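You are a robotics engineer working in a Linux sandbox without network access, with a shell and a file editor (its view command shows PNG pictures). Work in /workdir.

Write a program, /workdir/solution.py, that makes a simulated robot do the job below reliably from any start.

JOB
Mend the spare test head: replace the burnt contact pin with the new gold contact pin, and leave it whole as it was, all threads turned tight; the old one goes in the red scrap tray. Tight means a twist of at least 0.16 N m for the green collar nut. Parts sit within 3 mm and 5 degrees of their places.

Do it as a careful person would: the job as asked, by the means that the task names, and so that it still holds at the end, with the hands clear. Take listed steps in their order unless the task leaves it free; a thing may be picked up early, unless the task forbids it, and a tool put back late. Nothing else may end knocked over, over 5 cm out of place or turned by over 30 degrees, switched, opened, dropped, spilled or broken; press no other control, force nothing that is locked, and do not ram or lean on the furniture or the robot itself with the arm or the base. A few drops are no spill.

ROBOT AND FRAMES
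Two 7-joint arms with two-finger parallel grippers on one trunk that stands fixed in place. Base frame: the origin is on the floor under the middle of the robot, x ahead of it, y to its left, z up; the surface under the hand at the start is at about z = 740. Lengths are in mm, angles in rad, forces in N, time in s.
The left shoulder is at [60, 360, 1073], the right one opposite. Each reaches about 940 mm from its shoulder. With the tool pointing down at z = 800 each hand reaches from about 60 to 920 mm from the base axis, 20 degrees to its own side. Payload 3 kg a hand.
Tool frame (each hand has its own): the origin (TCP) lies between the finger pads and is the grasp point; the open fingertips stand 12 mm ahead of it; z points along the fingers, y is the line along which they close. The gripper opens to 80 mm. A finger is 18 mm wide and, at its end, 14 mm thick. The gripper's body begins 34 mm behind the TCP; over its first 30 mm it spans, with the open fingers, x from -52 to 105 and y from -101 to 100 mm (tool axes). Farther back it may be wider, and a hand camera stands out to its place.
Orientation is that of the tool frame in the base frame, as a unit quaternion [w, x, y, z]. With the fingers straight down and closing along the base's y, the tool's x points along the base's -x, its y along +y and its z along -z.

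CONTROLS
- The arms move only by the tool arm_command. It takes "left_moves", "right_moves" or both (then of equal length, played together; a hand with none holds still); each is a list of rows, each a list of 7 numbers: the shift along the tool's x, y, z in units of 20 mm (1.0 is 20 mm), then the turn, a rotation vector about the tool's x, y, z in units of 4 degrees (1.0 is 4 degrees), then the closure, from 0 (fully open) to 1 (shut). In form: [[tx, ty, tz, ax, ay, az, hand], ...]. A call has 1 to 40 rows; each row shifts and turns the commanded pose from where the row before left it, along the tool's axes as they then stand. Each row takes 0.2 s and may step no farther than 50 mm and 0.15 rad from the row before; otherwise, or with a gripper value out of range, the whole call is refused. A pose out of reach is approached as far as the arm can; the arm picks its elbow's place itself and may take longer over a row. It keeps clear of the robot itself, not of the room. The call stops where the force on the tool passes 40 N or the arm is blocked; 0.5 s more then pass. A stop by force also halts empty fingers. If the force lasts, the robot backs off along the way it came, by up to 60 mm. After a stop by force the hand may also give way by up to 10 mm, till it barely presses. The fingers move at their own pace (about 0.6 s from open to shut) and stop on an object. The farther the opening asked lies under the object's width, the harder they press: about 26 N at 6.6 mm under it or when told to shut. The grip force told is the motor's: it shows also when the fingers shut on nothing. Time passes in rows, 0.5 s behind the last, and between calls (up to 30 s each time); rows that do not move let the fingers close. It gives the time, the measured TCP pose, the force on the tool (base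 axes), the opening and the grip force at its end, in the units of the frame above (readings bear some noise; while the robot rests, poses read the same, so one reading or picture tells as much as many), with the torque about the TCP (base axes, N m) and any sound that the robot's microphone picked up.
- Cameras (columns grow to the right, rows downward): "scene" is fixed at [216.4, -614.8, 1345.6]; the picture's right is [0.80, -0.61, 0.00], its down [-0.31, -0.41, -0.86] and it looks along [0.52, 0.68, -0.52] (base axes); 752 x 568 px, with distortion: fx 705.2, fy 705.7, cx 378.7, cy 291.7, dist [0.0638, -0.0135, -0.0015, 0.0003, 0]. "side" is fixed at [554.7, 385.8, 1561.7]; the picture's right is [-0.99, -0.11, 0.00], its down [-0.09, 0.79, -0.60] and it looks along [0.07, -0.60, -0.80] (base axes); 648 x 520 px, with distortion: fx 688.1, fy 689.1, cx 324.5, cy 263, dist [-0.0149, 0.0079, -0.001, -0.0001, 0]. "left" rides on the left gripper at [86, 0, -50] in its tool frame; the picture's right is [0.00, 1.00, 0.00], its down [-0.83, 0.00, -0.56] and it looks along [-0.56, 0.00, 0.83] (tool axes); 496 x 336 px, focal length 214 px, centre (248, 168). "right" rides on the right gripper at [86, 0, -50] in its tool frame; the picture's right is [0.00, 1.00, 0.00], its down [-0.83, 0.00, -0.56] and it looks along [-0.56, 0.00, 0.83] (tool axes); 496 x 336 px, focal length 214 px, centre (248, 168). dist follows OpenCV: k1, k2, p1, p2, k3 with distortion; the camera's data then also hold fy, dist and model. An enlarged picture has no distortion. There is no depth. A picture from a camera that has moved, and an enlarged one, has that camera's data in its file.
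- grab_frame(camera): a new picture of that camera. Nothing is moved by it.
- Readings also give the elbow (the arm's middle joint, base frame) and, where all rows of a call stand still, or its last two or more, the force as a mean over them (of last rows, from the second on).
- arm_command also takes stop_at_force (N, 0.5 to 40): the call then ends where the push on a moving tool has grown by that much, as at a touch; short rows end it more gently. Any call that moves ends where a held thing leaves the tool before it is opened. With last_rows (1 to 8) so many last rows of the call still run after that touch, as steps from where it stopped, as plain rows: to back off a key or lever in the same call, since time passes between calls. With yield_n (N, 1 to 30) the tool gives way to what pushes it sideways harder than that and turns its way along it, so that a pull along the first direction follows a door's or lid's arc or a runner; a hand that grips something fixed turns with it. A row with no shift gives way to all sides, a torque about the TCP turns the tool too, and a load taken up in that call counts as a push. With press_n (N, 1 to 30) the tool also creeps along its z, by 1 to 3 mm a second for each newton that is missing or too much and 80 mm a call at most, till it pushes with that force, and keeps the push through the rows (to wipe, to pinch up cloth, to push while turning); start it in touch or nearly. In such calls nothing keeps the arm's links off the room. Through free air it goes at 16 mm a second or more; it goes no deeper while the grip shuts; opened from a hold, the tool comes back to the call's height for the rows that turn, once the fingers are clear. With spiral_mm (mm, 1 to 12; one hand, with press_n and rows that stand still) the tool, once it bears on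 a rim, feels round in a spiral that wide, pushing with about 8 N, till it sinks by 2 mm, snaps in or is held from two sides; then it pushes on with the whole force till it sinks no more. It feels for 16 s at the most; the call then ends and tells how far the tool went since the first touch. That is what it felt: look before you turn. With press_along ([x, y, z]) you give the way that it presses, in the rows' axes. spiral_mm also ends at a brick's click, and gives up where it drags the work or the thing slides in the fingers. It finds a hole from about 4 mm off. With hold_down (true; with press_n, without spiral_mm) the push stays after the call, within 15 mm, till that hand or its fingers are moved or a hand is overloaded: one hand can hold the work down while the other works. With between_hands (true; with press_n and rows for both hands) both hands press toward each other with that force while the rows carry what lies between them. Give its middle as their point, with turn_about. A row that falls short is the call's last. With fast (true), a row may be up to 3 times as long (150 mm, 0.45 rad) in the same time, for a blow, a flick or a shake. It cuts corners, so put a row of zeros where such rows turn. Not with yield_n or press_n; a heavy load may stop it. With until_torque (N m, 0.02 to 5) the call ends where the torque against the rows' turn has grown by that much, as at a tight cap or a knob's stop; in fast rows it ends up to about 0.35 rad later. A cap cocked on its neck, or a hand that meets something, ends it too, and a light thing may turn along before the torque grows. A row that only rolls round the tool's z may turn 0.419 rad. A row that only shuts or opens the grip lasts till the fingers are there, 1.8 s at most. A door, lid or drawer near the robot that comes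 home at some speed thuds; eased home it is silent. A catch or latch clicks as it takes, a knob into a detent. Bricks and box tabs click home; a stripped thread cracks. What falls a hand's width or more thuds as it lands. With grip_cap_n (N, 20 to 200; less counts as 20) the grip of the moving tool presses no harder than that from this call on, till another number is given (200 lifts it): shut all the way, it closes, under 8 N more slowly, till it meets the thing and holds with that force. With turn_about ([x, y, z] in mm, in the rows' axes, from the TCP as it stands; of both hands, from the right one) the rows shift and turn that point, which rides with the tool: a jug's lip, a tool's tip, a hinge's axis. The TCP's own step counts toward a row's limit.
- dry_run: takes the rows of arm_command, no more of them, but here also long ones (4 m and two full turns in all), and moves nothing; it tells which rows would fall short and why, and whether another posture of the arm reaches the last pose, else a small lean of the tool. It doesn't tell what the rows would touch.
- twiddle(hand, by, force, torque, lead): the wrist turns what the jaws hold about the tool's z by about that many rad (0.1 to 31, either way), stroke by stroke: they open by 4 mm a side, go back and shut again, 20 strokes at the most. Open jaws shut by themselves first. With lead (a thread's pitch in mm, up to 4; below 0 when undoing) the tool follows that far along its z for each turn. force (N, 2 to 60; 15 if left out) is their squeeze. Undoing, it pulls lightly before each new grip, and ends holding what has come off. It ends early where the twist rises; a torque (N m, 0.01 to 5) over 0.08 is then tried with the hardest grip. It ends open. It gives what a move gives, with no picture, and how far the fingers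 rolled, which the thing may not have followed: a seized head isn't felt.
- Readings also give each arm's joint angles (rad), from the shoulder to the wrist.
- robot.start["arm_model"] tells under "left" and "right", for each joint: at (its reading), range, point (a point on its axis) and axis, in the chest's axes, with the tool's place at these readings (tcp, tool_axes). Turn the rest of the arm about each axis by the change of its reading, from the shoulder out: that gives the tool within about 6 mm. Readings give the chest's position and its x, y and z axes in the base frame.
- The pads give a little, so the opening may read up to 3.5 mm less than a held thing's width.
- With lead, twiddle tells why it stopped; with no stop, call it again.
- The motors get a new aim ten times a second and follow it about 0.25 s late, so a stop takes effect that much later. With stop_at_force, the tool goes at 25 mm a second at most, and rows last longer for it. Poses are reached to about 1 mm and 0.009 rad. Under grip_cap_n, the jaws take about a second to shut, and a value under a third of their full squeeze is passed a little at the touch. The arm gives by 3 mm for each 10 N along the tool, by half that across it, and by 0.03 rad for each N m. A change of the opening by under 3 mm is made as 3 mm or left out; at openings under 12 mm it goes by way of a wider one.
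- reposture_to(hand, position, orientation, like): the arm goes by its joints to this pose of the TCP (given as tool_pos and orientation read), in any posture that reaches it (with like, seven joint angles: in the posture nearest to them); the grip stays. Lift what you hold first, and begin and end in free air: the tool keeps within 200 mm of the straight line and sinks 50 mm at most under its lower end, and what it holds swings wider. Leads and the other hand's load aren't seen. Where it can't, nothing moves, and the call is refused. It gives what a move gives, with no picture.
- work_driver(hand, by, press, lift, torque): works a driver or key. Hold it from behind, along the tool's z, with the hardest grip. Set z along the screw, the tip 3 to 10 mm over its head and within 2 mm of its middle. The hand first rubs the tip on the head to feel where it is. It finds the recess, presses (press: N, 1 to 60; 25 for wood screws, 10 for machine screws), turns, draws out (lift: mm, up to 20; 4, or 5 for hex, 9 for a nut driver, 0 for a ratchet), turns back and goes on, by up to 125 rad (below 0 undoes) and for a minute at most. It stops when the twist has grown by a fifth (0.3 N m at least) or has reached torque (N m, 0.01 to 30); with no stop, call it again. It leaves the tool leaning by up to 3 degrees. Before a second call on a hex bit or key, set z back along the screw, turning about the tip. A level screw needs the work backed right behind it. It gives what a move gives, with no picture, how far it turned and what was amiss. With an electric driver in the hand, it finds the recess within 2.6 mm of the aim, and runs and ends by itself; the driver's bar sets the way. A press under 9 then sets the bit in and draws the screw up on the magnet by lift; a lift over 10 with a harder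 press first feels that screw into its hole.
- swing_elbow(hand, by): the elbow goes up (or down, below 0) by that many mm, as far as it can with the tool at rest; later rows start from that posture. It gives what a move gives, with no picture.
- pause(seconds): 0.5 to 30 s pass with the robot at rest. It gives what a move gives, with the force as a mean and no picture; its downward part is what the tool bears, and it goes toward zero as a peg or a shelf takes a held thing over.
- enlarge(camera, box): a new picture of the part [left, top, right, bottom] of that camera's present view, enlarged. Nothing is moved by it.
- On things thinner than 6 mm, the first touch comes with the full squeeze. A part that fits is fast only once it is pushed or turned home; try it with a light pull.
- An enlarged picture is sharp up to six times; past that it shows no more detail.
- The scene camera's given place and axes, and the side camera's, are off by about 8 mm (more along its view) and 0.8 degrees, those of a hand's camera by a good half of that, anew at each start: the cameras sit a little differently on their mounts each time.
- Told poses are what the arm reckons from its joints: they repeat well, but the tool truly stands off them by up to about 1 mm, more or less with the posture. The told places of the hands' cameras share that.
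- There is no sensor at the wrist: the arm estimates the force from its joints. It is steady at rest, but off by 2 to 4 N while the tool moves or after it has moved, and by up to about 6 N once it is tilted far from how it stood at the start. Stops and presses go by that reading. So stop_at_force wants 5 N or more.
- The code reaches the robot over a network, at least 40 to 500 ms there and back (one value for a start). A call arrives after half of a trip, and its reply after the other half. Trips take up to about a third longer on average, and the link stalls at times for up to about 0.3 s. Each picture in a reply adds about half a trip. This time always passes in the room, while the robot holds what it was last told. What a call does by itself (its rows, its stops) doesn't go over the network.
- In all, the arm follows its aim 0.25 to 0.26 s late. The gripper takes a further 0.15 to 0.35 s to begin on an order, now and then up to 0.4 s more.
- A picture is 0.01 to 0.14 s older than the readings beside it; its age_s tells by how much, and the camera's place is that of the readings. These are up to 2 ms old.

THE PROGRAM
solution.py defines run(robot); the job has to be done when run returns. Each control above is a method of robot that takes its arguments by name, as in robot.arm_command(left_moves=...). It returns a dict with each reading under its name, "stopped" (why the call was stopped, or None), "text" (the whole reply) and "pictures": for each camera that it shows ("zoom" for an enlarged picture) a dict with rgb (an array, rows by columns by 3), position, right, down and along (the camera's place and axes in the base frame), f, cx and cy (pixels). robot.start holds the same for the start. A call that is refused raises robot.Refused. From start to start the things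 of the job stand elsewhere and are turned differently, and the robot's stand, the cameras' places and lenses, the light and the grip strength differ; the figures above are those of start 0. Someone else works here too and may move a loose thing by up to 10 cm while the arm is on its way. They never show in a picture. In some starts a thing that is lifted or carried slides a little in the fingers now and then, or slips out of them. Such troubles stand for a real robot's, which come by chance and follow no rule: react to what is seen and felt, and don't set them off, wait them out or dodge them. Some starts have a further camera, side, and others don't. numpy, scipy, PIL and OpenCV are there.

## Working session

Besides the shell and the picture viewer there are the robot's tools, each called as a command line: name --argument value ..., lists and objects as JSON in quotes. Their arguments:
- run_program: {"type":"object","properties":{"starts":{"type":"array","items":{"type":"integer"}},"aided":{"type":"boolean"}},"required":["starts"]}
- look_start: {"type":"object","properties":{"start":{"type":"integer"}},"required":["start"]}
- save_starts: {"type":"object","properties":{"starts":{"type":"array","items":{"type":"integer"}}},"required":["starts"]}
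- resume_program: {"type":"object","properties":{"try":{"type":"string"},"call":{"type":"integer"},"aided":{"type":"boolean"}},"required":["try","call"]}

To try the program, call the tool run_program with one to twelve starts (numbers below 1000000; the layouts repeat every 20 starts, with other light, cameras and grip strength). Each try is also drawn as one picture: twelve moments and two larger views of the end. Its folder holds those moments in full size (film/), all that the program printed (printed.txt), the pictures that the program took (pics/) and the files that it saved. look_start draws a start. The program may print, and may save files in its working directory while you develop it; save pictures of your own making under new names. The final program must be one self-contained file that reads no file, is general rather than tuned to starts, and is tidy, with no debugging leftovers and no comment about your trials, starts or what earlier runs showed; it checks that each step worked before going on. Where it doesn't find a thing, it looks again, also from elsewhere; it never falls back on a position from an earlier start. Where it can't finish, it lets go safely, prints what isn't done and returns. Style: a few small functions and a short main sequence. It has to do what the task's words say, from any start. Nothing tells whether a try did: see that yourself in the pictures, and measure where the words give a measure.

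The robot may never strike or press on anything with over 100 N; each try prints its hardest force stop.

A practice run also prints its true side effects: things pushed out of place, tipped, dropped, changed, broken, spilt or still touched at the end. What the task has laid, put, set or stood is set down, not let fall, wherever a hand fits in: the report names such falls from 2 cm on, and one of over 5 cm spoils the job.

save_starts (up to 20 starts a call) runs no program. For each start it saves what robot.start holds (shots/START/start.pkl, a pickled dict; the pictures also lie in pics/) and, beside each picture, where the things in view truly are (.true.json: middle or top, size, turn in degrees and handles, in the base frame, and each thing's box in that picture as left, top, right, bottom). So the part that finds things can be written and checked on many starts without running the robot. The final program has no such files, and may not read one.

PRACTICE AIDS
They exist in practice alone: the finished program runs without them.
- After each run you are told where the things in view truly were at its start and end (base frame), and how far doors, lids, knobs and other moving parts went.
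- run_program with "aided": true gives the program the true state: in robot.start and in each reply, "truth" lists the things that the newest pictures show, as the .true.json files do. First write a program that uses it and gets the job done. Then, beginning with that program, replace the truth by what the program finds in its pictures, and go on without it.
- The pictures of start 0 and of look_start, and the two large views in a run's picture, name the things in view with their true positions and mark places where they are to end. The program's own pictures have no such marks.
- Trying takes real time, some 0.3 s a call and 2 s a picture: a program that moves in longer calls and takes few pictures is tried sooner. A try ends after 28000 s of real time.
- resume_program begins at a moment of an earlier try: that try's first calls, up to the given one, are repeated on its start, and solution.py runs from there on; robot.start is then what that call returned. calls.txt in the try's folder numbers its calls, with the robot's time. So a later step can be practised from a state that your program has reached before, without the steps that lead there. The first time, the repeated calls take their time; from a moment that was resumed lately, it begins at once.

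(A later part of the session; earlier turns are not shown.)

run_program --starts '[30,31,32,33,34,35,36,37,38,39]'

```text
start 30: the program ran to its end; ended at 673 s after 269 calls; force stops 0; side effects: none; picture: runs/026_start30/film.png
truly, at the start (base frame, mm): gold contact pin middle [530.0, 156.0, 775.0], turned -128.0 degrees; steel nose sleeve middle [600.0, -60.0, 817.0], turned -90.0 degrees; green collar nut middle [600.0, -60.0, 803.0], turned -90.0 degrees; burnt contact pin middle [600.0, -60.0, 817.0], turned -90.0 degrees; red scrap tray top [610.0, -280.0, 744.0], turned -90.0 degrees; red scrap tray middle [610.0, -280.0, 752.0], turned -90.0 degrees; spare pin block middle [544.0, 173.0, 750.0], turned -128.0 degrees; leaflet middle [803.0, -287.0, 873.0], turned -95.0 degrees
truly, at the end (base frame, mm): gold contact pin middle [600.0, -60.0, 817.0], turned -127.0 degrees; white pin insulator middle [600.0, -60.0, 815.0], turned -91.0 degrees; steel nose sleeve middle [600.0, -60.0, 817.0], turned -90.0 degrees; green collar nut middle [600.0, -60.0, 803.0], turned 88.0 degrees; burnt contact pin middle [615.0, -282.0, 750.0], turned -89.0 degrees; red scrap tray top [610.0, -280.0, 744.0], turned -90.0 degrees; red scrap tray middle [610.0, -280.0, 752.0], turned -90.0 degrees
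 tilt 0.0
 388.7 #53 pick gold pin: w 11.2 hold [ 0.2 -1.2  0.2]
 395.8 #54 inspect gold pin: [0.42] hold [0.  0.7 0.9] axis [ -0.5   0.9 -57.3] mid [599.  -58.7 842.1] tilt 0.9
 408.4 #54 lower gold pin: [599.5 -59.4 818. ] tool [0.  0.6]
 416.3 #55 confirm gold pin: True [0.72] mid [600.4 -60.1 817.5] tilt 0.0
 424.4 #57 confirm insulator: True [0.89] mid [496.3   4.7 752.5] tilt 0.0
 424.4 #58 plan insulator: left grasp [496.3   4.7 756. ] [-0.  0.] touch 0 spot [599.9 -59.5 802. ] n 1 lee 0 dry 11
 428.9 #59 confirm insulator: True [0.89] mid [496.    5.  752.5] tilt 0.0
 439.2 #59 pick insulator: w 18.6 hold [ 0.6 -0.1 -0.2]
 445.5 #60 inspect insulator: [0.59] hold [0.6 0.1 0.2] axis [ -0.2  -0.  -57.3] mid [600.3 -59.9 871.4] tilt 0.6
 463.0 #60 lower insulator: [600.4 -60.1 818. ] tool [0.  0.2]
 470.9 #61 confirm insulator: True [0.74] mid [601.3 -60.2 814.5] tilt 0.0
 473.6 #63 confirm nose sleeve: True [0.73] mid [ 507.8 -160.4  754.5] tilt 0.0
 473.6 #64 plan nose sleeve: right grasp [ 507.8 -160.4  757.5] [0. 0.] touch 0 spot [600.4 -59.6 802. ] n 1 lee 0 dry 13
 478.3 #65 confirm nose sleeve: True [0.66] mid [ 508.2 -160.5  754.5] tilt 0.0
 488.9 #65 pick nose sleeve: w 24.8 hold [ 0.4 -0.4  0.3]
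 495.3 #66 inspect nose sleeve: [0.68] hold [0.3 0.1 0.3] axis [ -0.3  -0.1 -57.3] mid [601.2 -59.8 874.1] tilt 0.6
 512.5 #66 lower nose sleeve: [600.4 -59.8 819.5] tool [-0.1  0.1]
 513.6 #67 confirm nose sleeve: True [0.54] mid [599.7 -60.1 816.5] tilt 0.0
 516.1 #69 confirm collar nut: True [0.8] mid [494.6 -75.8 748.5] tilt 0.0
 516.1 #70 plan collar nut: right grasp [494.6 -75.8 755.5] [0. 0.] touch 0 spot [600.4 -59.6 799. ] n 1 lee 0 dry 15
 520.7 #71 confirm collar nut: True [0.82] mid [495.  -75.9 748.5] tilt 0.0
 531.5 #71 pick collar nut: w 39.6 hold [0.1 0.  0.6]
 537.2 #72 inspect collar nut: [0.77] hold [-0.1  0.2  3.7] axis [ -0.4   0.3 -57.3] mid [600.3 -59.2 865.3] tilt 0.8
 554.0 #72 lower collar nut: [600.6 -59.6 814.5] tool [0.2 0.1]
 555.2 #73 confirm collar nut: True [0.57] mid [600.3 -59.8 807.5] tilt 0.0
 558.6 #75 confirm collar nut: True [0.56] mid [600.6 -59.9 807.5] tilt 0.0
      twiddle 25 t 636.9 [599.9, -59.8, 815.4] w 59.6 rolled  17.453 strokes: 7
      twiddle 25 t 662.8 [600.0, -59.7, 815.6] w 60.2 rolled  1.518 strokes: 3 stopped: the twist at the wrist rose to the torque asked for
 668.7 #76 confirm collar nut: True [0.58] mid [600.7 -59.7 802.5] tilt 0.0
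 668.7 #76 tighten collar nut: 
The test head is mended.

start 31: the program ran to its end; ended at 706 s after 268 calls; force stops 0; side effects: none; picture: runs/026_start31/film.png
truly, at the start (base frame, mm): gold contact pin middle [529.0, 319.0, 775.0], turned -120.0 degrees; steel nose sleeve middle [550.0, 90.0, 817.0], turned -90.0 degrees; green collar nut middle [550.0, 90.0, 803.0], turned -90.0 degrees; burnt contact pin middle [550.0, 90.0, 817.0], turned -90.0 degrees; red scrap tray top [560.0, -130.0, 744.0], turned -90.0 degrees; leaflet middle [777.0, -142.0, 873.0], turned -86.0 degrees; red scrap tray middle [560.0, -130.0, 752.0], turned -90.0 degrees; spare pin block middle [540.0, 338.0, 750.0], turned -120.0 degrees
truly, at the end (base frame, mm): gold contact pin middle [550.0, 90.0, 817.0], turned -120.0 degrees; white pin insulator middle [550.0, 90.0, 815.0], turned -91.0 degrees; steel nose sleeve middle [550.0, 90.0, 817.0], turned -91.0 degrees; green collar nut middle [550.0, 90.0, 803.0], turned 88.0 degrees; burnt contact pin middle [562.0, -128.0, 750.0], turned -90.0 degrees; red scrap tray top [560.0, -130.0, 744.0], turned -90.0 degrees; spare pin block middle [540.0, 337.0, 750.0], turned -120.0 degrees
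t 0.0
 407.5 #53 pick gold pin: w 11.2 hold [-0.5  0.7  0.3]
 414.8 #54 inspect gold pin: [0.53] hold [-0.9 -0.6  0.4] axis [  0.4  -0.8 -57.3] mid [549.9  87.3 843.1] tilt 1.3
 428.2 #54 lower gold pin: [550.3  89.4 818. ] tool [ 0.  -0.5]
 436.1 #55 confirm gold pin: True [0.73] mid [550.6  89.4 817.5] tilt 0.0
 439.0 #57 confirm insulator: True [0.89] mid [467.4 -28.9 752.5] tilt 0.0
 439.0 #58 plan insulator: right grasp [467.4 -28.9 756. ] [0. 0.] touch 0 spot [550.5  89.4 802. ] n 1 lee 0 dry 11
 444.2 #59 confirm insulator: True [0.86] mid [467.6 -28.9 752.5] tilt 0.0
 455.3 #59 pick insulator: w 18.6 hold [-0.3  0.7 -0.3]
 462.1 #60 inspect insulator: [0.51] hold [-1.7 -0.1  1. ] axis [ -0.   -0.5 -57.3] mid [551.6  89.6 871.4] tilt 0.6
 480.3 #60 lower insulator: [551.   89.2 818. ] tool [-0.3 -0. ]
 482.0 #61 confirm insulator: True [0.68] mid [551.2  88.9 814.5] tilt 0.0
 490.4 #63 confirm nose sleeve: True [0.71] mid [439.4 136.4 754.5] tilt 0.0
 490.4 #64 plan nose sleeve: left grasp [439.4 136.4 757.5] [-0.  0.] touch 0 spot [550.   89.3 802. ] n 1 lee 0 dry 13
 495.6 #65 confirm nose sleeve: True [0.65] mid [439.2 136.3 754.5] tilt 0.0
 506.4 #65 pick nose sleeve: w 25.0 hold [ 0.2  0.  -0.1]
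 512.4 #66 inspect nose sleeve: [0.67] hold [ 0.2 -0.8  0.8] axis [ -0.1   0.1 -57.3] mid [549.5  88.6 872.1] tilt 0.5
 530.8 #66 lower nose sleeve: [550.7  89.3 819.5] tool [-0.2 -0.5]
 538.6 #67 confirm nose sleeve: True [0.6] mid [550.9  89.3 816.5] tilt 0.0
 541.5 #69 confirm collar nut: True [0.85] mid [447.9  55.8 748.5] tilt 0.0
 541.5 #70 plan collar nut: right grasp [447.9  55.8 755.5] [0. 0.] touch 0 spot [550.5  89.4 799. ] n 1 lee 0 dry 15
 546.6 #71 confirm collar nut: True [0.8] mid [447.9  55.7 748.5] tilt 0.0
 558.2 #71 pick collar nut: w 39.4 hold [ 0.4  0.1 -0.4]
 564.0 #72 inspect collar nut: [0.74] hold [-0.8 -0.4  1.1] axis [ -0.1  -0.2 -57.3] mid [551.6  88.  866.8] tilt 0.3
 582.9 #72 lower collar nut: [551.   89.3 814.5] tool [0.1 0.5]
 584.2 #73 confirm collar nut: True [0.54] mid [550.5  89.2 807.5] tilt 0.0
 588.1 #75 confirm collar nut: True [0.54] mid [550.6  89.4 807.5] tilt 0.0
      twiddle 25 t 667.5 [550.5, 90.1, 814.3] w 60.5 rolled  17.104 strokes: 6
      twiddle 25 t 694.2 [551.2, 90.3, 813.4] w 60.5 rolled  1.518 strokes: 3 stopped: the twist at the wrist rose to the torque asked for
 700.6 #76 confirm collar nut: True [0.55] mid [550.8  89.4 802.5] tilt 0.0
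 700.6 #76 tighten collar nut: 
The test head is mended.

start 32: the program ran to its end; ended at 767 s after 337 calls; force stops 0; side effects: none; picture: runs/026_start32/film.png
truly, at the start (base frame, mm): gold contact pin middle [764.0, 148.0, 775.0], turned -61.0 degrees; steel nose sleeve middle [650.0, 40.0, 817.0], turned -90.0 degrees; green collar nut middle [650.0, 40.0, 803.0], turned -90.0 degrees; burnt contact pin middle [650.0, 40.0, 817.0], turned -90.0 degrees; red scrap tray top [660.0, -180.0, 744.0], turned -90.0 degrees; red scrap tray middle [660.0, -180.0, 752.0], turned -90.0 degrees; leaflet middle [862.0, -173.0, 873.0], turned -83.0 degrees; spare pin block middle [753.0, 168.0, 750.0], turned -61.0 degrees
truly, at the end (base frame, mm): gold contact pin middle [650.0, 40.0, 817.0], turned -32.0 degrees; white pin insulator middle [650.0, 40.0, 815.0], turned -28.0 degrees; steel nose sleeve middle [650.0, 40.0, 817.0], turned -91.0 degrees; green collar nut middle [650.0, 40.0, 803.0], turned 74.0 degrees; burnt contact pin middle [665.0, -179.0, 750.0], turned -89.0 degrees; red scrap tray top [660.0, -180.0, 744.0], turned -90.0 degrees
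k insulator: w 29.0 hold [ 1.1 -0.5  6.2]
 506.9 #73 lower insulator: [520.3 104.  749.5] tool [-0.4 14.6]
 515.8 #76 changes insulator: [-130.   59.] [30. 19.] [ 30. -17.] [-102.  -29.] [  6. -29.] [-110.   -5.]
 524.9 #79 scan insulator: [520. 100. 750.] cpu 7 -> 0.73 mid [521.7 101.3 748.8] tilt 90.1 0.63/91 0.37/122 0.34/55
 524.9 #79 seek insulator: mid [521.7 101.3 748.8] tilt 90.1
 533.0 #80 plan insulator: left grasp [519.5 104.1 756.1] [-52.  30.] touch 0 spot [650.   40.8 802. ] n 1 lee 0 dry 15
 537.7 #81 confirm insulator: True [0.85] mid [522.6  99.2 748.8] tilt 90.1
 546.7 #81 pick insulator: w 18.2 hold [ 4.3 -0.4  6.1]
 553.5 #82 inspect insulator: [0.77] hold [4.  0.7 6.1] axis [ 50.  -0. -28.] mid [649.3  40.8 874.6] tilt 0.6
 570.7 #82 lower insulator: [650.3  40.6 818. ] tool [ 60.1 -60.7]
 578.2 #83 confirm insulator: True [0.73] mid [650.6  40.  814.5] tilt 0.0
 580.1 #85 confirm nose sleeve: True [0.68] mid [561.1 -59.6 754.5] tilt 0.0
 580.1 #86 plan nose sleeve: right grasp [561.1 -59.6 757.5] [0. 0.] touch 0 spot [649.6  39.9 802. ] n 1 lee 0 dry 17
 583.5 #87 confirm nose sleeve: True [0.68] mid [561.1 -60.  754.5] tilt 0.0
 593.0 #87 pick nose sleeve: w 24.8 hold [ 0.4 -0.3  0.1]
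 598.9 #88 inspect nose sleeve: [0.64] hold [ 0.5 -0.1  0.1] axis [ -0.2  -0.2 -57.3] mid [650.5  40.1 874.2] tilt 0.4
 614.2 #88 lower nose sleeve: [649.7  39.6 819.5] tool [0.3 0.2]
 615.2 #89 confirm nose sleeve: True [0.61] mid [650.1  39.6 816.5] tilt 0.0
 616.9 #91 confirm collar nut: True [0.82] mid [543.5  24.9 748.5] tilt 0.0
 616.9 #92 plan collar nut: right grasp [543.5  24.9 755.5] [0. 0.] touch 0 spot [649.6  39.9 799. ] n 1 lee 0 dry 19
 620.2 #93 confirm collar nut: True [0.78] mid [543.9  24.6 748.5] tilt 0.0
 630.4 #93 pick collar nut: w 38.3 hold [ 0.5 -0.7  0.5]
 635.7 #94 inspect collar nut: [0.76] hold [ 0.3  0.1 -0.1] axis [ -0.6   0.  -57.3] mid [649.   40.1 868.7] tilt 0.8
 651.3 #94 lower collar nut: [649.5  39.9 814.5] tool [0.3 0.8]
 652.8 #95 confirm collar nut: True [0.57] mid [649.2  40.  807.5] tilt 0.0
 655.2 #97 confirm collar nut: True [0.54] mid [649.5  39.8 807.5] tilt 0.0
      twiddle 25 t 732.2 [650.0, 39.9, 814.6] w 58.4 rolled  17.104 strokes: 6
      twiddle 25 t 757.0 [649.7, 39.3, 814.1] w 58.7 rolled  1.518 strokes: 3 stopped: the twist at the wrist rose to the torque asked for
 762.9 #98 confirm collar nut: True [0.55] mid [649.5  39.9 802.5] tilt 0.0
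 762.9 #98 tighten collar nut: 
The test head is mended.

start 33: the program ran to its end; ended at 626 s after 275 calls; force stops 0; side effects: none; picture: runs/026_start33/film.png
truly, at the start (base frame, mm): gold contact pin middle [646.0, 274.0, 775.0], turned -59.0 degrees; steel nose sleeve middle [550.0, 90.0, 817.0], turned -90.0 degrees; green collar nut middle [550.0, 90.0, 803.0], turned -90.0 degrees; burnt contact pin middle [550.0, 90.0, 817.0], turned -90.0 degrees; red scrap tray top [560.0, -130.0, 744.0], turned -90.0 degrees; spare pin block middle [635.0, 293.0, 750.0], turned -59.0 degrees; red scrap tray middle [560.0, -130.0, 752.0], turned -90.0 degrees; leaflet middle [808.0, -50.0, 873.0], turned -86.0 degrees
truly, at the end (base frame, mm): gold contact pin middle [550.0, 90.0, 817.0], turned -58.0 degrees; white pin insulator middle [550.0, 90.0, 815.0], turned -90.0 degrees; steel nose sleeve middle [550.0, 90.0, 817.0], turned -91.0 degrees; green collar nut middle [550.0, 90.0, 803.0], turned 86.0 degrees; burnt contact pin middle [564.0, -128.0, 750.0], turned -90.0 degrees; red scrap tray top [560.0, -130.0, 744.0], turned -90.0 degrees; spare pin block middle [635.0, 293.0, 750.0], turned -59.0 degrees
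 ] tilt 0.0
 364.5 #56 pick gold pin: w 11.2 hold [ 0.2  0.2 -0.3]
 370.8 #57 inspect gold pin: [0.48] hold [-0.6 -0.   0.9] axis [ -0.6   0.2 -57.3] mid [549.7  89.1 842.5] tilt 0.6
 382.3 #57 lower gold pin: [549.1  89.7 818. ] tool [0.  0.9]
 389.6 #58 confirm gold pin: True [0.74] mid [549.2  89.8 817.5] tilt 0.0
 391.4 #60 confirm insulator: True [0.87] mid [468.  -27.5 752.5] tilt 0.0
 391.4 #61 plan insulator: right grasp [468.  -27.5 756. ] [0. 0.] touch 0 spot [549.2  90.1 802. ] n 1 lee 0 dry 11
 394.9 #62 confirm insulator: True [0.88] mid [468.3 -27.7 752.5] tilt 0.0
 404.3 #62 pick insulator: w 18.6 hold [-0.5  0.3 -0. ]
 410.4 #63 inspect insulator: [0.58] hold [-0.5  0.5  0.1] axis [ -0.   -0.1 -57.3] mid [549.5  89.6 872.7] tilt 0.6
 425.9 #63 lower insulator: [549.5  90.1 818. ] tool [-0.2  0.2]
 427.3 #64 confirm insulator: True [0.76] mid [549.4  89.9 814.5] tilt 0.0
 434.3 #66 confirm nose sleeve: True [0.68] mid [439.6 136.2 754.5] tilt 0.0
 434.3 #67 plan nose sleeve: left grasp [439.6 136.2 757.5] [-0.  0.] touch 0 spot [548.8  89.7 802. ] n 1 lee 0 dry 13
 437.7 #68 confirm nose sleeve: True [0.59] mid [439.6 136.2 754.5] tilt 0.0
 446.9 #68 pick nose sleeve: w 25.0 hold [-0.2 -0.1 -0.3]
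 452.3 #69 inspect nose sleeve: [0.63] hold [-0.2  0.   0.2] axis [  0.2   0.1 -57.3] mid [548.8  89.2 873.8] tilt 0.2
 467.4 #69 lower nose sleeve: [548.5  90.  819.5] tool [ 0.2 -0.2]
 474.7 #70 confirm nose sleeve: True [0.56] mid [548.8  90.1 816.5] tilt 0.0
 476.3 #72 confirm collar nut: True [0.83] mid [448.4  56.2 748.5] tilt 0.0
 476.3 #73 plan collar nut: right grasp [448.4  56.2 755.5] [0. 0.] touch 0 spot [549.2  90.1 799. ] n 1 lee 0 dry 15
 479.8 #74 confirm collar nut: True [0.76] mid [448.5  56.1 748.5] tilt 0.0
 489.7 #74 pick collar nut: w 39.4 hold [0.3 0.9 0.4]
 495.0 #75 inspect collar nut: [0.71] hold [ 0.1 -0.3  0.3] axis [ -0.1  -0.2 -57.3] mid [549.3  88.8 867.6] tilt 0.3
 510.1 #75 lower collar nut: [548.9  89.8 814.5] tool [0. 0.]
 511.5 #76 confirm collar nut: True [0.59] mid [549.1  90.1 807.5] tilt 0.0
 513.9 #78 confirm collar nut: True [0.59] mid [549.3  89.9 807.5] tilt 0.0
      twiddle 25 t 590.0 [550.1, 89.8, 813.8] w 60.2 rolled  17.104 strokes: 6
      twiddle 25 t 615.8 [549.7, 89.4, 813.3] w 60.5 rolled  1.728 strokes: 3 stopped: the twist at the wrist rose to the torque asked for
 621.3 #79 confirm collar nut: True [0.6] mid [549.6  90.  802.5] tilt 0.0
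 621.3 #79 tighten collar nut: 
The test head is mended.

start 34: the program ran to its end; ended at 843 s after 316 calls; force stops 0; side effects: none; picture: runs/026_start34/film.png
truly, at the start (base frame, mm): gold contact pin middle [613.0, 285.0, 775.0], turned -104.0 degrees; steel nose sleeve middle [550.0, 90.0, 817.0], turned -90.0 degrees; green collar nut middle [550.0, 90.0, 803.0], turned -90.0 degrees; burnt contact pin middle [550.0, 90.0, 817.0], turned -90.0 degrees; red scrap tray top [560.0, -130.0, 744.0], turned -90.0 degrees; leaflet middle [776.0, -73.0, 873.0], turned -76.0 degrees; red scrap tray middle [560.0, -130.0, 752.0], turned -90.0 degrees; spare pin block middle [618.0, 306.0, 750.0], turned -104.0 degrees
truly, at the end (base frame, mm): gold contact pin middle [550.0, 90.0, 817.0], turned -103.0 degrees; white pin insulator middle [550.0, 90.0, 815.0], turned -100.0 degrees; steel nose sleeve middle [550.0, 90.0, 817.0], turned -90.0 degrees; green collar nut middle [550.0, 90.0, 803.0], turned 74.0 degrees; burnt contact pin middle [563.0, -126.0, 750.0], turned -90.0 degrees; red scrap tray top [560.0, -130.0, 744.0], turned -90.0 degrees; spare pin block middle [618.0, 306.0, 750.0], turned -104.0 degrees
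he held thing left the tool; the commanded pose is now the 
Trying again: the insulator slipped out of the fingers.
 545.0 #70 changes insulator: [-70.  37.] [ 30. -15.] [30. 17.] [-106.  -15.] [ -26. -195.] [ 6. 25.]
 561.9 #73 scan insulator: [480. 128. 750.] cpu 7 -> 0.85 mid [478.5 130.2 752.2] tilt 0.0 0.66/180 0.37/37 0.35/141
 561.9 #73 seek insulator: mid [478.5 130.2 752.2] tilt 0.0
 576.4 #74 plan insulator: left grasp [478.5 130.2 755.7] [-0.  0.] touch 0 spot [549.7  90.8 802. ] n 1 lee 0 dry 14
 581.2 #75 confirm insulator: True [0.88] mid [478.  130.5 752.2] tilt 0.0
 592.4 #75 pick insulator: w 18.6 hold [ 0.4  0.5 -0.2]
 598.0 #76 inspect insulator: [0.53] hold [-0.1  0.2 -0.1] axis [ -0.1   0.  -57.3] mid [550.5  90.9 871.7] tilt 0.4
 617.8 #76 lower insulator: [549.9  91.  818. ] tool [0.1 0.2]
 625.9 #77 confirm insulator: True [0.7] mid [550.7  90.6 814.5] tilt 0.0
 629.2 #79 confirm nose sleeve: True [0.7] mid [456.   -7.6 754.5] tilt 0.0
 629.2 #80 plan nose sleeve: right grasp [456.   -7.6 757.5] [0. 0.] touch 0 spot [550.6  90.2 802. ] n 1 lee 0 dry 16
 634.9 #81 confirm nose sleeve: True [0.69] mid [456.3  -7.7 754.5] tilt 0.0
 646.2 #81 pick nose sleeve: w 24.9 hold [ 0.   0.2 -0.2]
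 653.0 #82 inspect nose sleeve: [0.63] hold [-0.   0.2 -0.3] axis [ -0.1  -0.  -57.3] mid [550.4  90.5 874.8] tilt 0.2
 672.2 #82 lower nose sleeve: [550.8  91.1 819.5] tool [0.  0.3]
 674.1 #83 confirm nose sleeve: True [0.57] mid [550.6  91.3 816.5] tilt 0.0
 677.3 #85 confirm collar nut: True [0.86] mid [444.8  76.1 748.5] tilt 0.0
 677.3 #86 plan collar nut: right grasp [444.8  76.1 755.5] [0. 0.] touch 0 spot [550.6  90.2 799. ] n 1 lee 0 dry 18
 682.9 #87 confirm collar nut: True [0.83] mid [445.2  75.9 748.5] tilt 0.0
 695.0 #87 pick collar nut: w 38.3 hold [ 0.1 -0.3  0.5]
 701.1 #88 inspect collar nut: [0.75] hold [0.5 0.2 8.5] axis [ -0.6   0.5 -57.3] mid [549.5  90.3 860.7] tilt 0.5
 719.9 #88 lower collar nut: [550.4  90.1 814.5] tool [-0.2  0.7]
 721.3 #89 confirm collar nut: True [0.54] mid [550.4  90.1 807.5] tilt 0.0
 725.6 #91 confirm collar nut: True [0.53] mid [550.5  90.2 807.5] tilt 0.0
      twiddle 25 t 805.5 [550.3, 89.7, 814.6] w 58.3 rolled  17.104 strokes: 6
      twiddle 25 t 831.0 [550.3, 89.9, 814.4] w 58.9 rolled  1.518 strokes: 3 stopped: the twist at the wrist rose to the torque asked for
 838.0 #92 confirm collar nut: True [0.58] mid [550.9  90.3 802.5] tilt 0.0
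 838.0 #92 tighten collar nut: 
The test head is mended.

start 35: the program ran to its end; ended at 671 s after 276 calls; force stops 0; side effects: none; picture: runs/026_start35/film.png
truly, at the start (base frame, mm): gold contact pin middle [821.0, 285.0, 775.0], turned -78.0 degrees; steel nose sleeve middle [700.0, 90.0, 817.0], turned -90.0 degrees; green collar nut middle [700.0, 90.0, 803.0], turned -90.0 degrees; burnt contact pin middle [700.0, 90.0, 817.0], turned -90.0 degrees; red scrap tray top [710.0, -130.0, 744.0], turned -90.0 degrees; spare pin block middle [816.0, 306.0, 750.0], turned -78.0 degrees; red scrap tray middle [710.0, -130.0, 752.0], turned -90.0 degrees; leaflet middle [931.0, -71.0, 873.0], turned -101.0 degrees
truly, at the end (base frame, mm): gold contact pin middle [700.0, 90.0, 817.0], turned -78.0 degrees; white pin insulator middle [699.0, 90.0, 815.0], turned -85.0 degrees; steel nose sleeve middle [700.0, 90.0, 817.0], turned -91.0 degrees; green collar nut middle [700.0, 90.0, 803.0], turned 89.0 degrees; burnt contact pin middle [710.0, -128.0, 750.0], turned -91.0 degrees; red scrap tray top [710.0, -130.0, 744.0], turned -90.0 degrees
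5.6] tilt 0.0
 394.2 #56 pick gold pin: w 11.1 hold [-0.6  0.1 -0.4]
 401.1 #57 inspect gold pin: [0.56] hold [-0.8  1.1 -0.3] axis [  0.5   0.9 -57.3] mid [700.2  91.8 844.6] tilt 0.8
 413.5 #57 lower gold pin: [700.1  90.9 818. ] tool [ 0.  -0.8]
 422.0 #58 confirm gold pin: True [0.77] mid [699.8  90.6 817.5] tilt 0.0
 429.7 #60 confirm insulator: True [0.9] mid [591.6 156.2 752.5] tilt 0.0
 429.7 #61 plan insulator: left grasp [591.6 156.2 756. ] [-0.  0.] touch 0 spot [699.8  90.6 802. ] n 1 lee 0 dry 11
 433.8 #62 confirm insulator: True [0.88] mid [591.2 156.2 752.5] tilt 0.0
 443.9 #62 pick insulator: w 18.5 hold [ 0.8 -0.4 -0.3]
 449.9 #63 inspect insulator: [0.57] hold [0.4 1.3 1.1] axis [  0.2  -0.4 -57.3] mid [699.8  91.8 871. ] tilt 0.8
 466.4 #63 lower insulator: [700.  91. 818.] tool [0.3 0. ]
 474.5 #64 confirm insulator: True [0.72] mid [700.   90.3 814.5] tilt 0.0
 476.8 #66 confirm nose sleeve: True [0.71] mid [603.7  -4.2 754.5] tilt 0.0
 476.8 #67 plan nose sleeve: right grasp [603.7  -4.2 757.5] [0. 0.] touch 0 spot [700.1  90.4 802. ] n 1 lee 0 dry 13
 480.9 #68 confirm nose sleeve: True [0.71] mid [604.   -3.9 754.5] tilt 0.0
 490.9 #68 pick nose sleeve: w 24.8 hold [ 0.4 -0.2 -1. ]
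 497.2 #69 inspect nose sleeve: [0.63] hold [-0.2  0.3 -0.5] axis [ -0.3  -0.3 -57.3] mid [700.1  90.  874.6] tilt 0.2
 513.4 #69 lower nose sleeve: [699.9  89.9 819.5] tool [0.3 0.3]
 514.9 #70 confirm nose sleeve: True [0.61] mid [699.4  90.2 816.5] tilt 0.0
 517.0 #72 confirm collar nut: True [0.83] mid [595.8  76.8 748.5] tilt 0.0
 517.0 #73 plan collar nut: right grasp [595.8  76.8 755.5] [0. 0.] touch 0 spot [700.1  90.4 799. ] n 1 lee 0 dry 15
 521.0 #74 confirm collar nut: True [0.82] mid [596.3  76.7 748.5] tilt 0.0
 531.4 #74 pick collar nut: w 39.6 hold [-0.2  0.1  0. ]
 536.9 #75 inspect collar nut: [0.79] hold [-0.2  0.8  0.2] axis [ -0.7   0.1 -57.3] mid [699.4  90.9 868.6] tilt 0.5
 553.1 #75 lower collar nut: [700.   91.  814.5] tool [-0.5  0.6]
 554.7 #76 confirm collar nut: True [0.53] mid [700.1  90.4 807.5] tilt 0.0
 557.7 #78 confirm collar nut: True [0.52] mid [700.4  90.4 807.5] tilt 0.0
      twiddle 25 t 635.2 [700.1, 90.3, 814.3] w 59.6 rolled  16.93 strokes: 6
      twiddle 25 t 660.6 [699.9, 89.6, 813.7] w 59.9 rolled  1.937 strokes: 3 stopped: the twist at the wrist rose to the torque asked for
 666.4 #79 confirm collar nut: True [0.55] mid [700.4  90.6 802.5] tilt 0.0
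 666.4 #79 tighten collar nut: 
The test head is mended.

start 36: the program ran to its end; ended at 652 s after 283 calls; force stops 0; side effects: none; picture: runs/026_start36/film.png
truly, at the start (base frame, mm): gold contact pin middle [495.0, 47.0, 775.0], turned -118.0 degrees; steel nose sleeve middle [600.0, -60.0, 817.0], turned -90.0 degrees; green collar nut middle [600.0, -60.0, 803.0], turned -90.0 degrees; burnt contact pin middle [600.0, -60.0, 817.0], turned -90.0 degrees; red scrap tray top [610.0, -280.0, 744.0], turned -90.0 degrees; spare pin block middle [506.0, 66.0, 750.0], turned -118.0 degrees; red scrap tray middle [610.0, -280.0, 752.0], turned -90.0 degrees; leaflet middle [774.0, -305.0, 873.0], turned -89.0 degrees
truly, at the end (base frame, mm): gold contact pin middle [600.0, -60.0, 817.0], turned -119.0 degrees; white pin insulator middle [599.0, -60.0, 815.0], turned -120.0 degrees; steel nose sleeve middle [600.0, -60.0, 817.0], turned -90.0 degrees; green collar nut middle [600.0, -60.0, 803.0], turned 90.0 degrees; burnt contact pin middle [611.0, -281.0, 750.0], turned -90.0 degrees; red scrap tray top [610.0, -280.0, 744.0], turned -90.0 degrees; red scrap tray middle [610.0, -280.0, 752.0], turned -90.0 degrees
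0] mid [ 436.1 -131.5  752.5] tilt 0.0
Trying again: the insulator has moved.
 398.2 #62 changes insulator: [-212. -144.] [-104.  108.] [32. 16.] [ 32. -16.] [-104.  -20.] [-204. -120.]
 407.9 #65 scan insulator: [ 388. -204.  750.] cpu 8 -> 0.76 mid [ 391.8 -201.   752.3] tilt 0.0 0.60/180 0.53/12 0.49/19
 407.9 #65 seek insulator: mid [ 391.8 -201.   752.3] tilt 0.0
 417.2 #66 plan insulator: right grasp [ 391.8 -201.   755.8] [30.  0.] touch 0 spot [600.2 -59.9 802. ] n 1 lee 0 dry 12
 421.4 #67 confirm insulator: True [0.81] mid [ 391.9 -199.9  752.3] tilt 0.0
 431.0 #67 pick insulator: w 18.5 hold [-0.1  0.3 -0.8]
 439.2 #68 inspect insulator: [0.59] hold [-0.6  0.2 -0.5] axis [ -0.1  -0.  -57.3] mid [600.4 -60.4 872. ] tilt 0.4
 455.2 #68 lower insulator: [601.  -59.4 818. ] tool [ 0.3 -0.1]
 456.8 #69 confirm insulator: True [0.69] mid [600.5 -59.8 814.5] tilt 0.0
 459.0 #71 confirm nose sleeve: True [0.67] mid [ 507.1 -156.9  754.5] tilt 0.0
 459.0 #72 plan nose sleeve: right grasp [ 507.1 -156.9  757.5] [0. 0.] touch 0 spot [600.2 -59.9 802. ] n 1 lee 0 dry 14
 462.9 #73 confirm nose sleeve: True [0.67] mid [ 507.2 -156.2  754.5] tilt 0.0
 472.8 #73 pick nose sleeve: w 24.9 hold [ 0.8 -0.  -0.7]
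 478.8 #74 inspect nose sleeve: [0.65] hold [ 0.4  0.3 -0.3] axis [ -0.4  -0.4 -57.3] mid [600.4 -59.7 875. ] tilt 0.8
 495.4 #74 lower nose sleeve: [599.7 -59.4 819.5] tool [-0.1  0.3]
 496.4 #75 confirm nose sleeve: True [0.6] mid [599.3 -59.6 816.5] tilt 0.0
 498.4 #77 confirm collar nut: True [0.84] mid [496.1 -75.7 748.5] tilt 0.0
 498.4 #78 plan collar nut: right grasp [496.1 -75.7 755.5] [0. 0.] touch 0 spot [600.2 -59.9 799. ] n 1 lee 0 dry 16
 502.2 #79 confirm collar nut: True [0.83] mid [495.7 -75.4 748.5] tilt 0.0
 512.6 #79 pick collar nut: w 39.5 hold [ 0.4 -0.3  0.1]
 518.0 #80 inspect collar nut: [0.83] hold [ 0.2 -0.1 -0.1] axis [ -0.5   0.1 -57.3] mid [600.7 -60.3 867.5] tilt 0.4
 533.8 #80 lower collar nut: [600.1 -59.6 814.5] tool [0.1 0.6]
 534.9 #81 confirm collar nut: True [0.55] mid [600.1 -60.  807.5] tilt 0.0
 537.7 #83 confirm collar nut: True [0.56] mid [600.1 -59.5 807.5] tilt 0.0
      twiddle 25 t 616.6 [599.6, -59.4, 815.7] w 60.5 rolled  17.453 strokes: 7
      twiddle 25 t 642.0 [600.1, -59.1, 815.6] w 59.9 rolled  1.518 strokes: 3 stopped: the twist at the wrist rose to the torque asked for
 647.8 #84 confirm collar nut: True [0.57] mid [600.3 -59.8 802.5] tilt 0.0
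 647.8 #84 tighten collar nut: 
The test head is mended.

start 37: the program ran to its end; ended at 728 s after 282 calls; force stops 0; side effects: none; picture: runs/026_start37/film.png
truly, at the start (base frame, mm): gold contact pin middle [538.0, 158.0, 775.0], turned -96.0 degrees; steel nose sleeve middle [550.0, -10.0, 817.0], turned -90.0 degrees; green collar nut middle [550.0, -10.0, 803.0], turned -90.0 degrees; burnt contact pin middle [550.0, -10.0, 817.0], turned -90.0 degrees; red scrap tray top [560.0, -230.0, 744.0], turned -90.0 degrees; red scrap tray middle [560.0, -230.0, 752.0], turned -90.0 degrees; spare pin block middle [541.0, 180.0, 750.0], turned -96.0 degrees; leaflet middle [818.0, -194.0, 873.0], turned -87.0 degrees
truly, at the end (base frame, mm): gold contact pin middle [550.0, -10.0, 817.0], turned -96.0 degrees; white pin insulator middle [550.0, -10.0, 815.0], turned -90.0 degrees; steel nose sleeve middle [550.0, -10.0, 817.0], turned -90.0 degrees; green collar nut middle [550.0, -10.0, 803.0], turned 90.0 degrees; burnt contact pin middle [566.0, -229.0, 750.0], turned -89.0 degrees; red scrap tray top [560.0, -230.0, 744.0], turned -90.0 degrees; red scrap tray middle [560.0, -230.0, 752.0], turned -90.0 degrees
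ator: True [0.87] mid [445.3  56.4 752.5] tilt 0.0
 469.6 #64 plan insulator: left grasp [445.3  56.4 756. ] [-0.  0.] touch 0 spot [549.6 -10.3 802. ] n 1 lee 0 dry 11
 474.5 #65 confirm insulator: True [0.87] mid [445.1  56.5 752.5] tilt 0.0
 485.4 #65 pick insulator: w 18.4 hold [-0.3  0.3 -0.1]
 491.6 #66 inspect insulator: [0.58] hold [-1.1 -0.3  0.5] axis [ -0.4  -0.1 -57.3] mid [550.2 -10.7 871.7] tilt 0.5
 509.5 #66 lower insulator: [549.8 -10.5 818. ] tool [-0.   0.1]
 517.0 #67 confirm insulator: True [0.72] mid [548.7 -10.  814.5] tilt 0.0
 519.9 #69 confirm nose sleeve: True [0.74] mid [ 456.7 -108.7  754.5] tilt 0.0
 519.9 #70 plan nose sleeve: right grasp [ 456.7 -108.7  757.5] [0. 0.] touch 0 spot [549.2 -10.  802. ] n 1 lee 0 dry 13
 524.9 #71 confirm nose sleeve: True [0.64] mid [ 456.2 -108.5  754.5] tilt 0.0
 535.9 #71 pick nose sleeve: w 24.8 hold [-0.5  0.9 -0.1]
 542.4 #72 inspect nose sleeve: [0.59] hold [-0.8  0.1  0.3] axis [ -0.2  -0.3 -57.3] mid [548.4 -11.2 874.6] tilt 0.5
 560.4 #72 lower nose sleeve: [549.1 -10.1 819.5] tool [-0.1  0.5]
 561.6 #73 confirm nose sleeve: True [0.56] mid [549.  -10.2 816.5] tilt 0.0
 564.4 #75 confirm collar nut: True [0.8] mid [444.7 -24.  748.5] tilt 0.0
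 564.4 #76 plan collar nut: right grasp [444.7 -24.  755.5] [0. 0.] touch 0 spot [549.2 -10.  799. ] n 1 lee 0 dry 15
 569.3 #77 confirm collar nut: True [0.78] mid [444.5 -23.8 748.5] tilt 0.0
 580.5 #77 pick collar nut: w 39.2 hold [-0.3 -0.3  1.3]
 586.3 #78 inspect collar nut: [0.78] hold [-0. -0.  1.] axis [ -0.5   0.2 -57.3] mid [549.4  -9.3 867.6] tilt 0.7
      stop 598.3 from [550.2  -9.8 835. ] of 3 [548.7, -9.7, 815.4] F [2.3, -0.4, 1.6] w 39.2 stopped in row 3 (right hand): it sank and bears again, or is held from two sides; the commanded pose is now the measured one  (right hand): it sank and bears again, or is held from two sides; the commanded pose is now the measured one
 604.4 #78 lower collar nut: [548.7  -9.8 814.5] tool [0.1 0.6]
 606.2 #79 confirm collar nut: True [0.58] mid [549.  -10.1 807.5] tilt 0.0
 609.9 #81 confirm collar nut: True [0.58] mid [548.9  -9.9 807.5] tilt 0.0
      twiddle 25 t 690.7 [550.2, -10.1, 813.5] w 60.5 rolled  17.453 strokes: 7
      twiddle 25 t 717.6 [550.3, -10.0, 813.4] w 60.1 rolled  1.518 strokes: 3 stopped: the twist at the wrist rose to the torque asked for
 723.7 #82 confirm collar nut: True [0.58] mid [549.2 -10.  802.5] tilt 0.0
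 723.7 #82 tighten collar nut: 
The test head is mended.

start 38: the program ran to its end; ended at 601 s after 265 calls; force stops 0; side effects: none; picture: runs/026_start38/film.png
truly, at the start (base frame, mm): gold contact pin middle [487.0, 191.0, 775.0], turned -130.0 degrees; steel nose sleeve middle [600.0, 140.0, 817.0], turned -90.0 degrees; green collar nut middle [600.0, 140.0, 803.0], turned -90.0 degrees; burnt contact pin middle [600.0, 140.0, 817.0], turned -90.0 degrees; red scrap tray top [610.0, -80.0, 744.0], turned -90.0 degrees; leaflet middle [779.0, -127.0, 873.0], turned -91.0 degrees; red scrap tray middle [610.0, -80.0, 752.0], turned -90.0 degrees; spare pin block middle [501.0, 208.0, 750.0], turned -130.0 degrees
truly, at the end (base frame, mm): gold contact pin middle [600.0, 140.0, 817.0], turned -129.0 degrees; white pin insulator middle [600.0, 140.0, 815.0], turned -89.0 degrees; steel nose sleeve middle [600.0, 140.0, 817.0], turned -91.0 degrees; green collar nut middle [600.0, 140.0, 803.0], turned 44.0 degrees; burnt contact pin middle [613.0, -77.0, 750.0], turned -89.0 degrees; red scrap tray top [610.0, -80.0, 744.0], turned -90.0 degrees; spare pin block middle [501.0, 208.0, 750.0], turned -130.0 degrees
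tilt 0.0
 349.7 #53 pick gold pin: w 10.9 hold [ 0.4  0.3 -0. ]
 354.3 #54 inspect gold pin: [0.6] hold [0.2 1.3 0.5] axis [ -0.6   0.4 -57.3] mid [599.9 142.3 842.3] tilt 0.8
 365.5 #54 lower gold pin: [600.6 141.6 818. ] tool [-0.   0.5]
 372.6 #55 confirm gold pin: True [0.77] mid [600.  140.9 817.5] tilt 0.0
 374.7 #57 confirm insulator: True [0.87] mid [420.5 128.8 752.5] tilt 0.0
 374.7 #58 plan insulator: right grasp [420.5 128.8 756. ] [0. 0.] touch 0 spot [600.4 140.9 802. ] n 1 lee 0 dry 11
 378.2 #59 confirm insulator: True [0.81] mid [420.5 128.6 752.5] tilt 0.0
 387.7 #59 pick insulator: w 18.5 hold [ 0.6 -0.5  0.2]
 394.5 #60 inspect insulator: [0.51] hold [0.1 0.8 0.7] axis [ -0.5  -0.3 -57.3] mid [601.  142.  871.2] tilt 0.5
 409.5 #60 lower insulator: [601.1 141.3 818. ] tool [-0.3  0.6]
 410.9 #61 confirm insulator: True [0.64] mid [600.8 141.5 814.5] tilt 0.0
 413.0 #63 confirm nose sleeve: True [0.73] mid [511.6  16.2 754.5] tilt 0.0
 413.0 #64 plan nose sleeve: right grasp [511.6  16.2 757.5] [0. 0.] touch 0 spot [600.4 140.9 802. ] n 1 lee 0 dry 13
 416.5 #65 confirm nose sleeve: True [0.72] mid [512.   16.3 754.5] tilt 0.0
 425.7 #65 pick nose sleeve: w 24.8 hold [-0.6  0.2  0.4]
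 431.8 #66 inspect nose sleeve: [0.65] hold [-1.1  1.   0.6] axis [ -0.2  -0.3 -57.3] mid [601.3 141.5 873.5] tilt 0.8
 447.1 #66 lower nose sleeve: [601.4 141.  819.5] tool [-0.1  0.3]
 448.6 #67 confirm nose sleeve: True [0.62] mid [600.9 140.8 816.5] tilt 0.0
 450.3 #69 confirm collar nut: True [0.87] mid [496.  101.  748.5] tilt 0.0
 450.3 #70 plan collar nut: right grasp [496.  101.  755.5] [0. 0.] touch 0 spot [600.4 140.9 799. ] n 1 lee 0 dry 15
 453.6 #71 confirm collar nut: True [0.84] mid [496.7 100.7 748.5] tilt 0.0
 463.4 #71 pick collar nut: w 38.3 hold [-0.4  0.1 -0.7]
 468.8 #72 inspect collar nut: [0.84] hold [-0.4  0.7 -0.4] axis [ -0.5   0.2 -57.3] mid [599.3 142.4 868.2] tilt 0.2
 484.2 #72 lower collar nut: [600.7 140.7 814.5] tool [-0.2  0.3]
 485.2 #73 confirm collar nut: True [0.54] mid [600.3 140.9 807.5] tilt 0.0
 487.8 #75 confirm collar nut: True [0.54] mid [600.5 141.1 807.5] tilt 0.0
      twiddle 25 t 564.8 [600.1, 140.1, 814.6] w 58.4 rolled  16.93 strokes: 6
      twiddle 25 t 590.3 [599.9, 139.8, 814.1] w 58.7 rolled  1.937 strokes: 3 stopped: the twist at the wrist rose to the torque asked for
 596.2 #76 confirm collar nut: True [0.54] mid [600.5 140.9 802.5] tilt 0.0
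 596.2 #76 tighten collar nut: 
The test head is mended.

start 39: the program ran to its end; ended at 667 s after 269 calls; force stops 0; side effects: none; picture: runs/026_start39/film.png
truly, at the start (base frame, mm): gold contact pin middle [659.0, 183.0, 775.0], turned -113.0 degrees; steel nose sleeve middle [650.0, -10.0, 817.0], turned -90.0 degrees; green collar nut middle [650.0, -10.0, 803.0], turned -90.0 degrees; burnt contact pin middle [650.0, -10.0, 817.0], turned -90.0 degrees; red scrap tray top [660.0, -230.0, 744.0], turned -90.0 degrees; spare pin block middle [668.0, 204.0, 750.0], turned -113.0 degrees; leaflet middle [863.0, -182.0, 873.0], turned -86.0 degrees; red scrap tray middle [660.0, -230.0, 752.0], turned -90.0 degrees
truly, at the end (base frame, mm): gold contact pin middle [650.0, -10.0, 817.0], turned -112.0 degrees; white pin insulator middle [650.0, -10.0, 815.0], turned -90.0 degrees; steel nose sleeve middle [650.0, -10.0, 817.0], turned -90.0 degrees; green collar nut middle [650.0, -10.0, 803.0], turned 88.0 degrees; burnt contact pin middle [665.0, -229.0, 750.0], turned -90.0 degrees; red scrap tray top [660.0, -230.0, 744.0], turned -90.0 degrees
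0.0
 385.5 #53 pick gold pin: w 10.8 hold [-0.5  0.   0.3]
 391.9 #54 inspect gold pin: [0.51] hold [-0.7 -0.3  0.2] axis [ -0.5  -0.  -57.3] mid [649.7 -10.7 845.1] tilt 0.7
 404.9 #54 lower gold pin: [650.8 -10.6 818. ] tool [-0.2  0.5]
 412.7 #55 confirm gold pin: True [0.76] mid [650.5 -10.5 817.5] tilt 0.0
 420.6 #57 confirm insulator: True [0.9] mid [548.7  56.2 752.5] tilt 0.0
 420.6 #58 plan insulator: left grasp [548.7  56.2 756. ] [-0.  0.] touch 0 spot [650.3 -10.6 802. ] n 1 lee 0 dry 11
 424.9 #59 confirm insulator: True [0.9] mid [548.7  56.6 752.5] tilt 0.0
 435.0 #59 pick insulator: w 18.5 hold [-0.   0.5  0.4]
 441.0 #60 inspect insulator: [0.64] hold [-0.7 -0.1  0.8] axis [ -0.3   0.2 -57.3] mid [650.2 -10.  872.9] tilt 0.6
 458.1 #60 lower insulator: [651.1 -10.6 818. ] tool [0.3 0.5]
 465.7 #61 confirm insulator: True [0.71] mid [650.2 -10.3 814.5] tilt 0.0
 468.3 #63 confirm nose sleeve: True [0.69] mid [ 556.4 -108.3  754.5] tilt 0.0
 468.3 #64 plan nose sleeve: right grasp [ 556.4 -108.3  757.5] [0. 0.] touch 0 spot [650.8 -10.5 802. ] n 1 lee 0 dry 13
 472.7 #65 confirm nose sleeve: True [0.69] mid [ 555.8 -108.2  754.5] tilt 0.0
 483.0 #65 pick nose sleeve: w 24.8 hold [0.1 0.5 0.6]
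 489.4 #66 inspect nose sleeve: [0.68] hold [ 0.1 -0.1  0.5] axis [  0.2   0.1 -57.3] mid [651.  -10.8 874.3] tilt 0.1
 506.5 #66 lower nose sleeve: [650.  -10.6 819.5] tool [-0.2 -0.3]
 507.6 #67 confirm nose sleeve: True [0.55] mid [650.4 -10.7 816.5] tilt 0.0
 510.0 #69 confirm collar nut: True [0.88] mid [549.3 -23.4 748.5] tilt 0.0
 510.0 #70 plan collar nut: right grasp [549.3 -23.4 755.5] [0. 0.] touch 0 spot [650.8 -10.5 799. ] n 1 lee 0 dry 15
 514.4 #71 confirm collar nut: True [0.85] mid [548.9 -23.5 748.5] tilt 0.0
 525.3 #71 pick collar nut: w 39.5 hold [0.2 0.3 0.4]
 531.0 #72 inspect collar nut: [0.82] hold [ 0.2 -0.4  0.6] axis [ -0.1   0.2 -57.3] mid [650.2 -11.8 868.3] tilt 0.1
 547.9 #72 lower collar nut: [650.6 -10.7 814.5] tool [0.2 0.2]
 549.5 #73 confirm collar nut: True [0.54] mid [650.6 -10.3 807.5] tilt 0.0
 552.7 #75 confirm collar nut: True [0.53] mid [650.4 -10.6 807.5] tilt 0.0
      twiddle 25 t 631.5 [650.2, -9.9, 814.5] w 60.5 rolled  17.279 strokes: 7
      twiddle 25 t 656.9 [650.3, -10.3, 814.1] w 59.8 rolled  1.518 strokes: 3 stopped: the twist at the wrist rose to the torque asked for
 662.9 #76 confirm collar nut: True [0.52] mid [650.8 -10.4 802.5] tilt 0.0
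 662.9 #76 tighten collar nut: 
The test head is mended.
```

View /workdir/runs/026_start32/film.png

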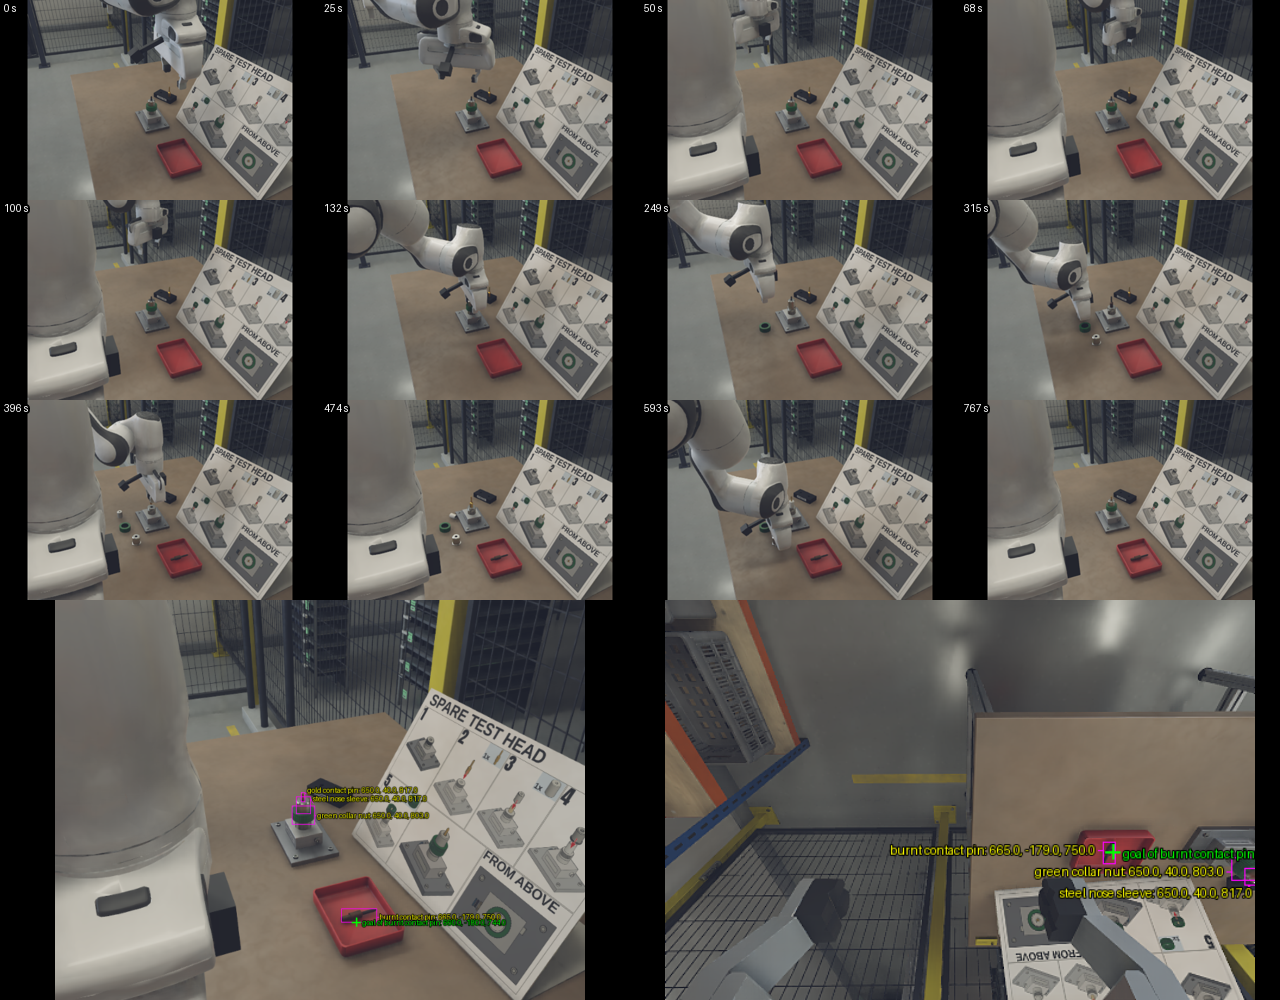

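```bash
cd /workdir; tail -14 runs/026_start39/calls.txt | cut -c1-220; grep -H -E "Trying again|REPOSTURE|fell short|Stopped|not yet clear|  stop " runs/026_start*/printed.txt | cut -c1-220; ls runs/026_start39
```

```text
256 552.7 s arm_command
257 553.0 s enlarge
258 555.1 s arm_command
259 559.5 s arm_command
260 561.8 s arm_command
261 563.8 s arm_command
262 565.4 s arm_command
263 631.5 s twiddle
264 656.9 s twiddle
265 657.8 s arm_command
266 660.8 s arm_command
267 662.9 s arm_command
268 663.1 s enlarge
269 667.0 s arm_command
runs/026_start32/printed.txt:      stop 438.4 from [544.9 105.6 755.6] of 25 [613.8, 62.8, 859.1] F [0.7, -1.4, 1.4] w 0.0 stopped in row 19 (left hand): the held thing left the tool; the commanded pose is now the 
runs/026_start32/printed.txt:Trying again: the insulator slipped out of the fingers.
runs/026_start34/printed.txt:Trying again: the insulator has moved.
runs/026_start34/printed.txt:      stop 530.5 from [377.8 186.8 756.8] of 32 [489.2, 124.7, 816.0] F [-0.7, 0.4, 0.7] w 0.0 stopped in row 20 (left hand): the held thing left the tool; the commanded pose is now the 
runs/026_start34/printed.txt:Trying again: the insulator slipped out of the fingers.
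runs/026_start36/printed.txt:Trying again: the insulator has moved.
runs/026_start37/printed.txt:      stop 598.3 from [550.2  -9.8 835. ] of 3 [548.7, -9.7, 815.4] F [2.3, -0.4, 1.6] w 39.2 stopped in row 3 (right hand): it sank and bears again, or is held from two sides; the commanded 
calls.txt
data.pkl
film
film.png
pics
printed.txt
solution.py
```

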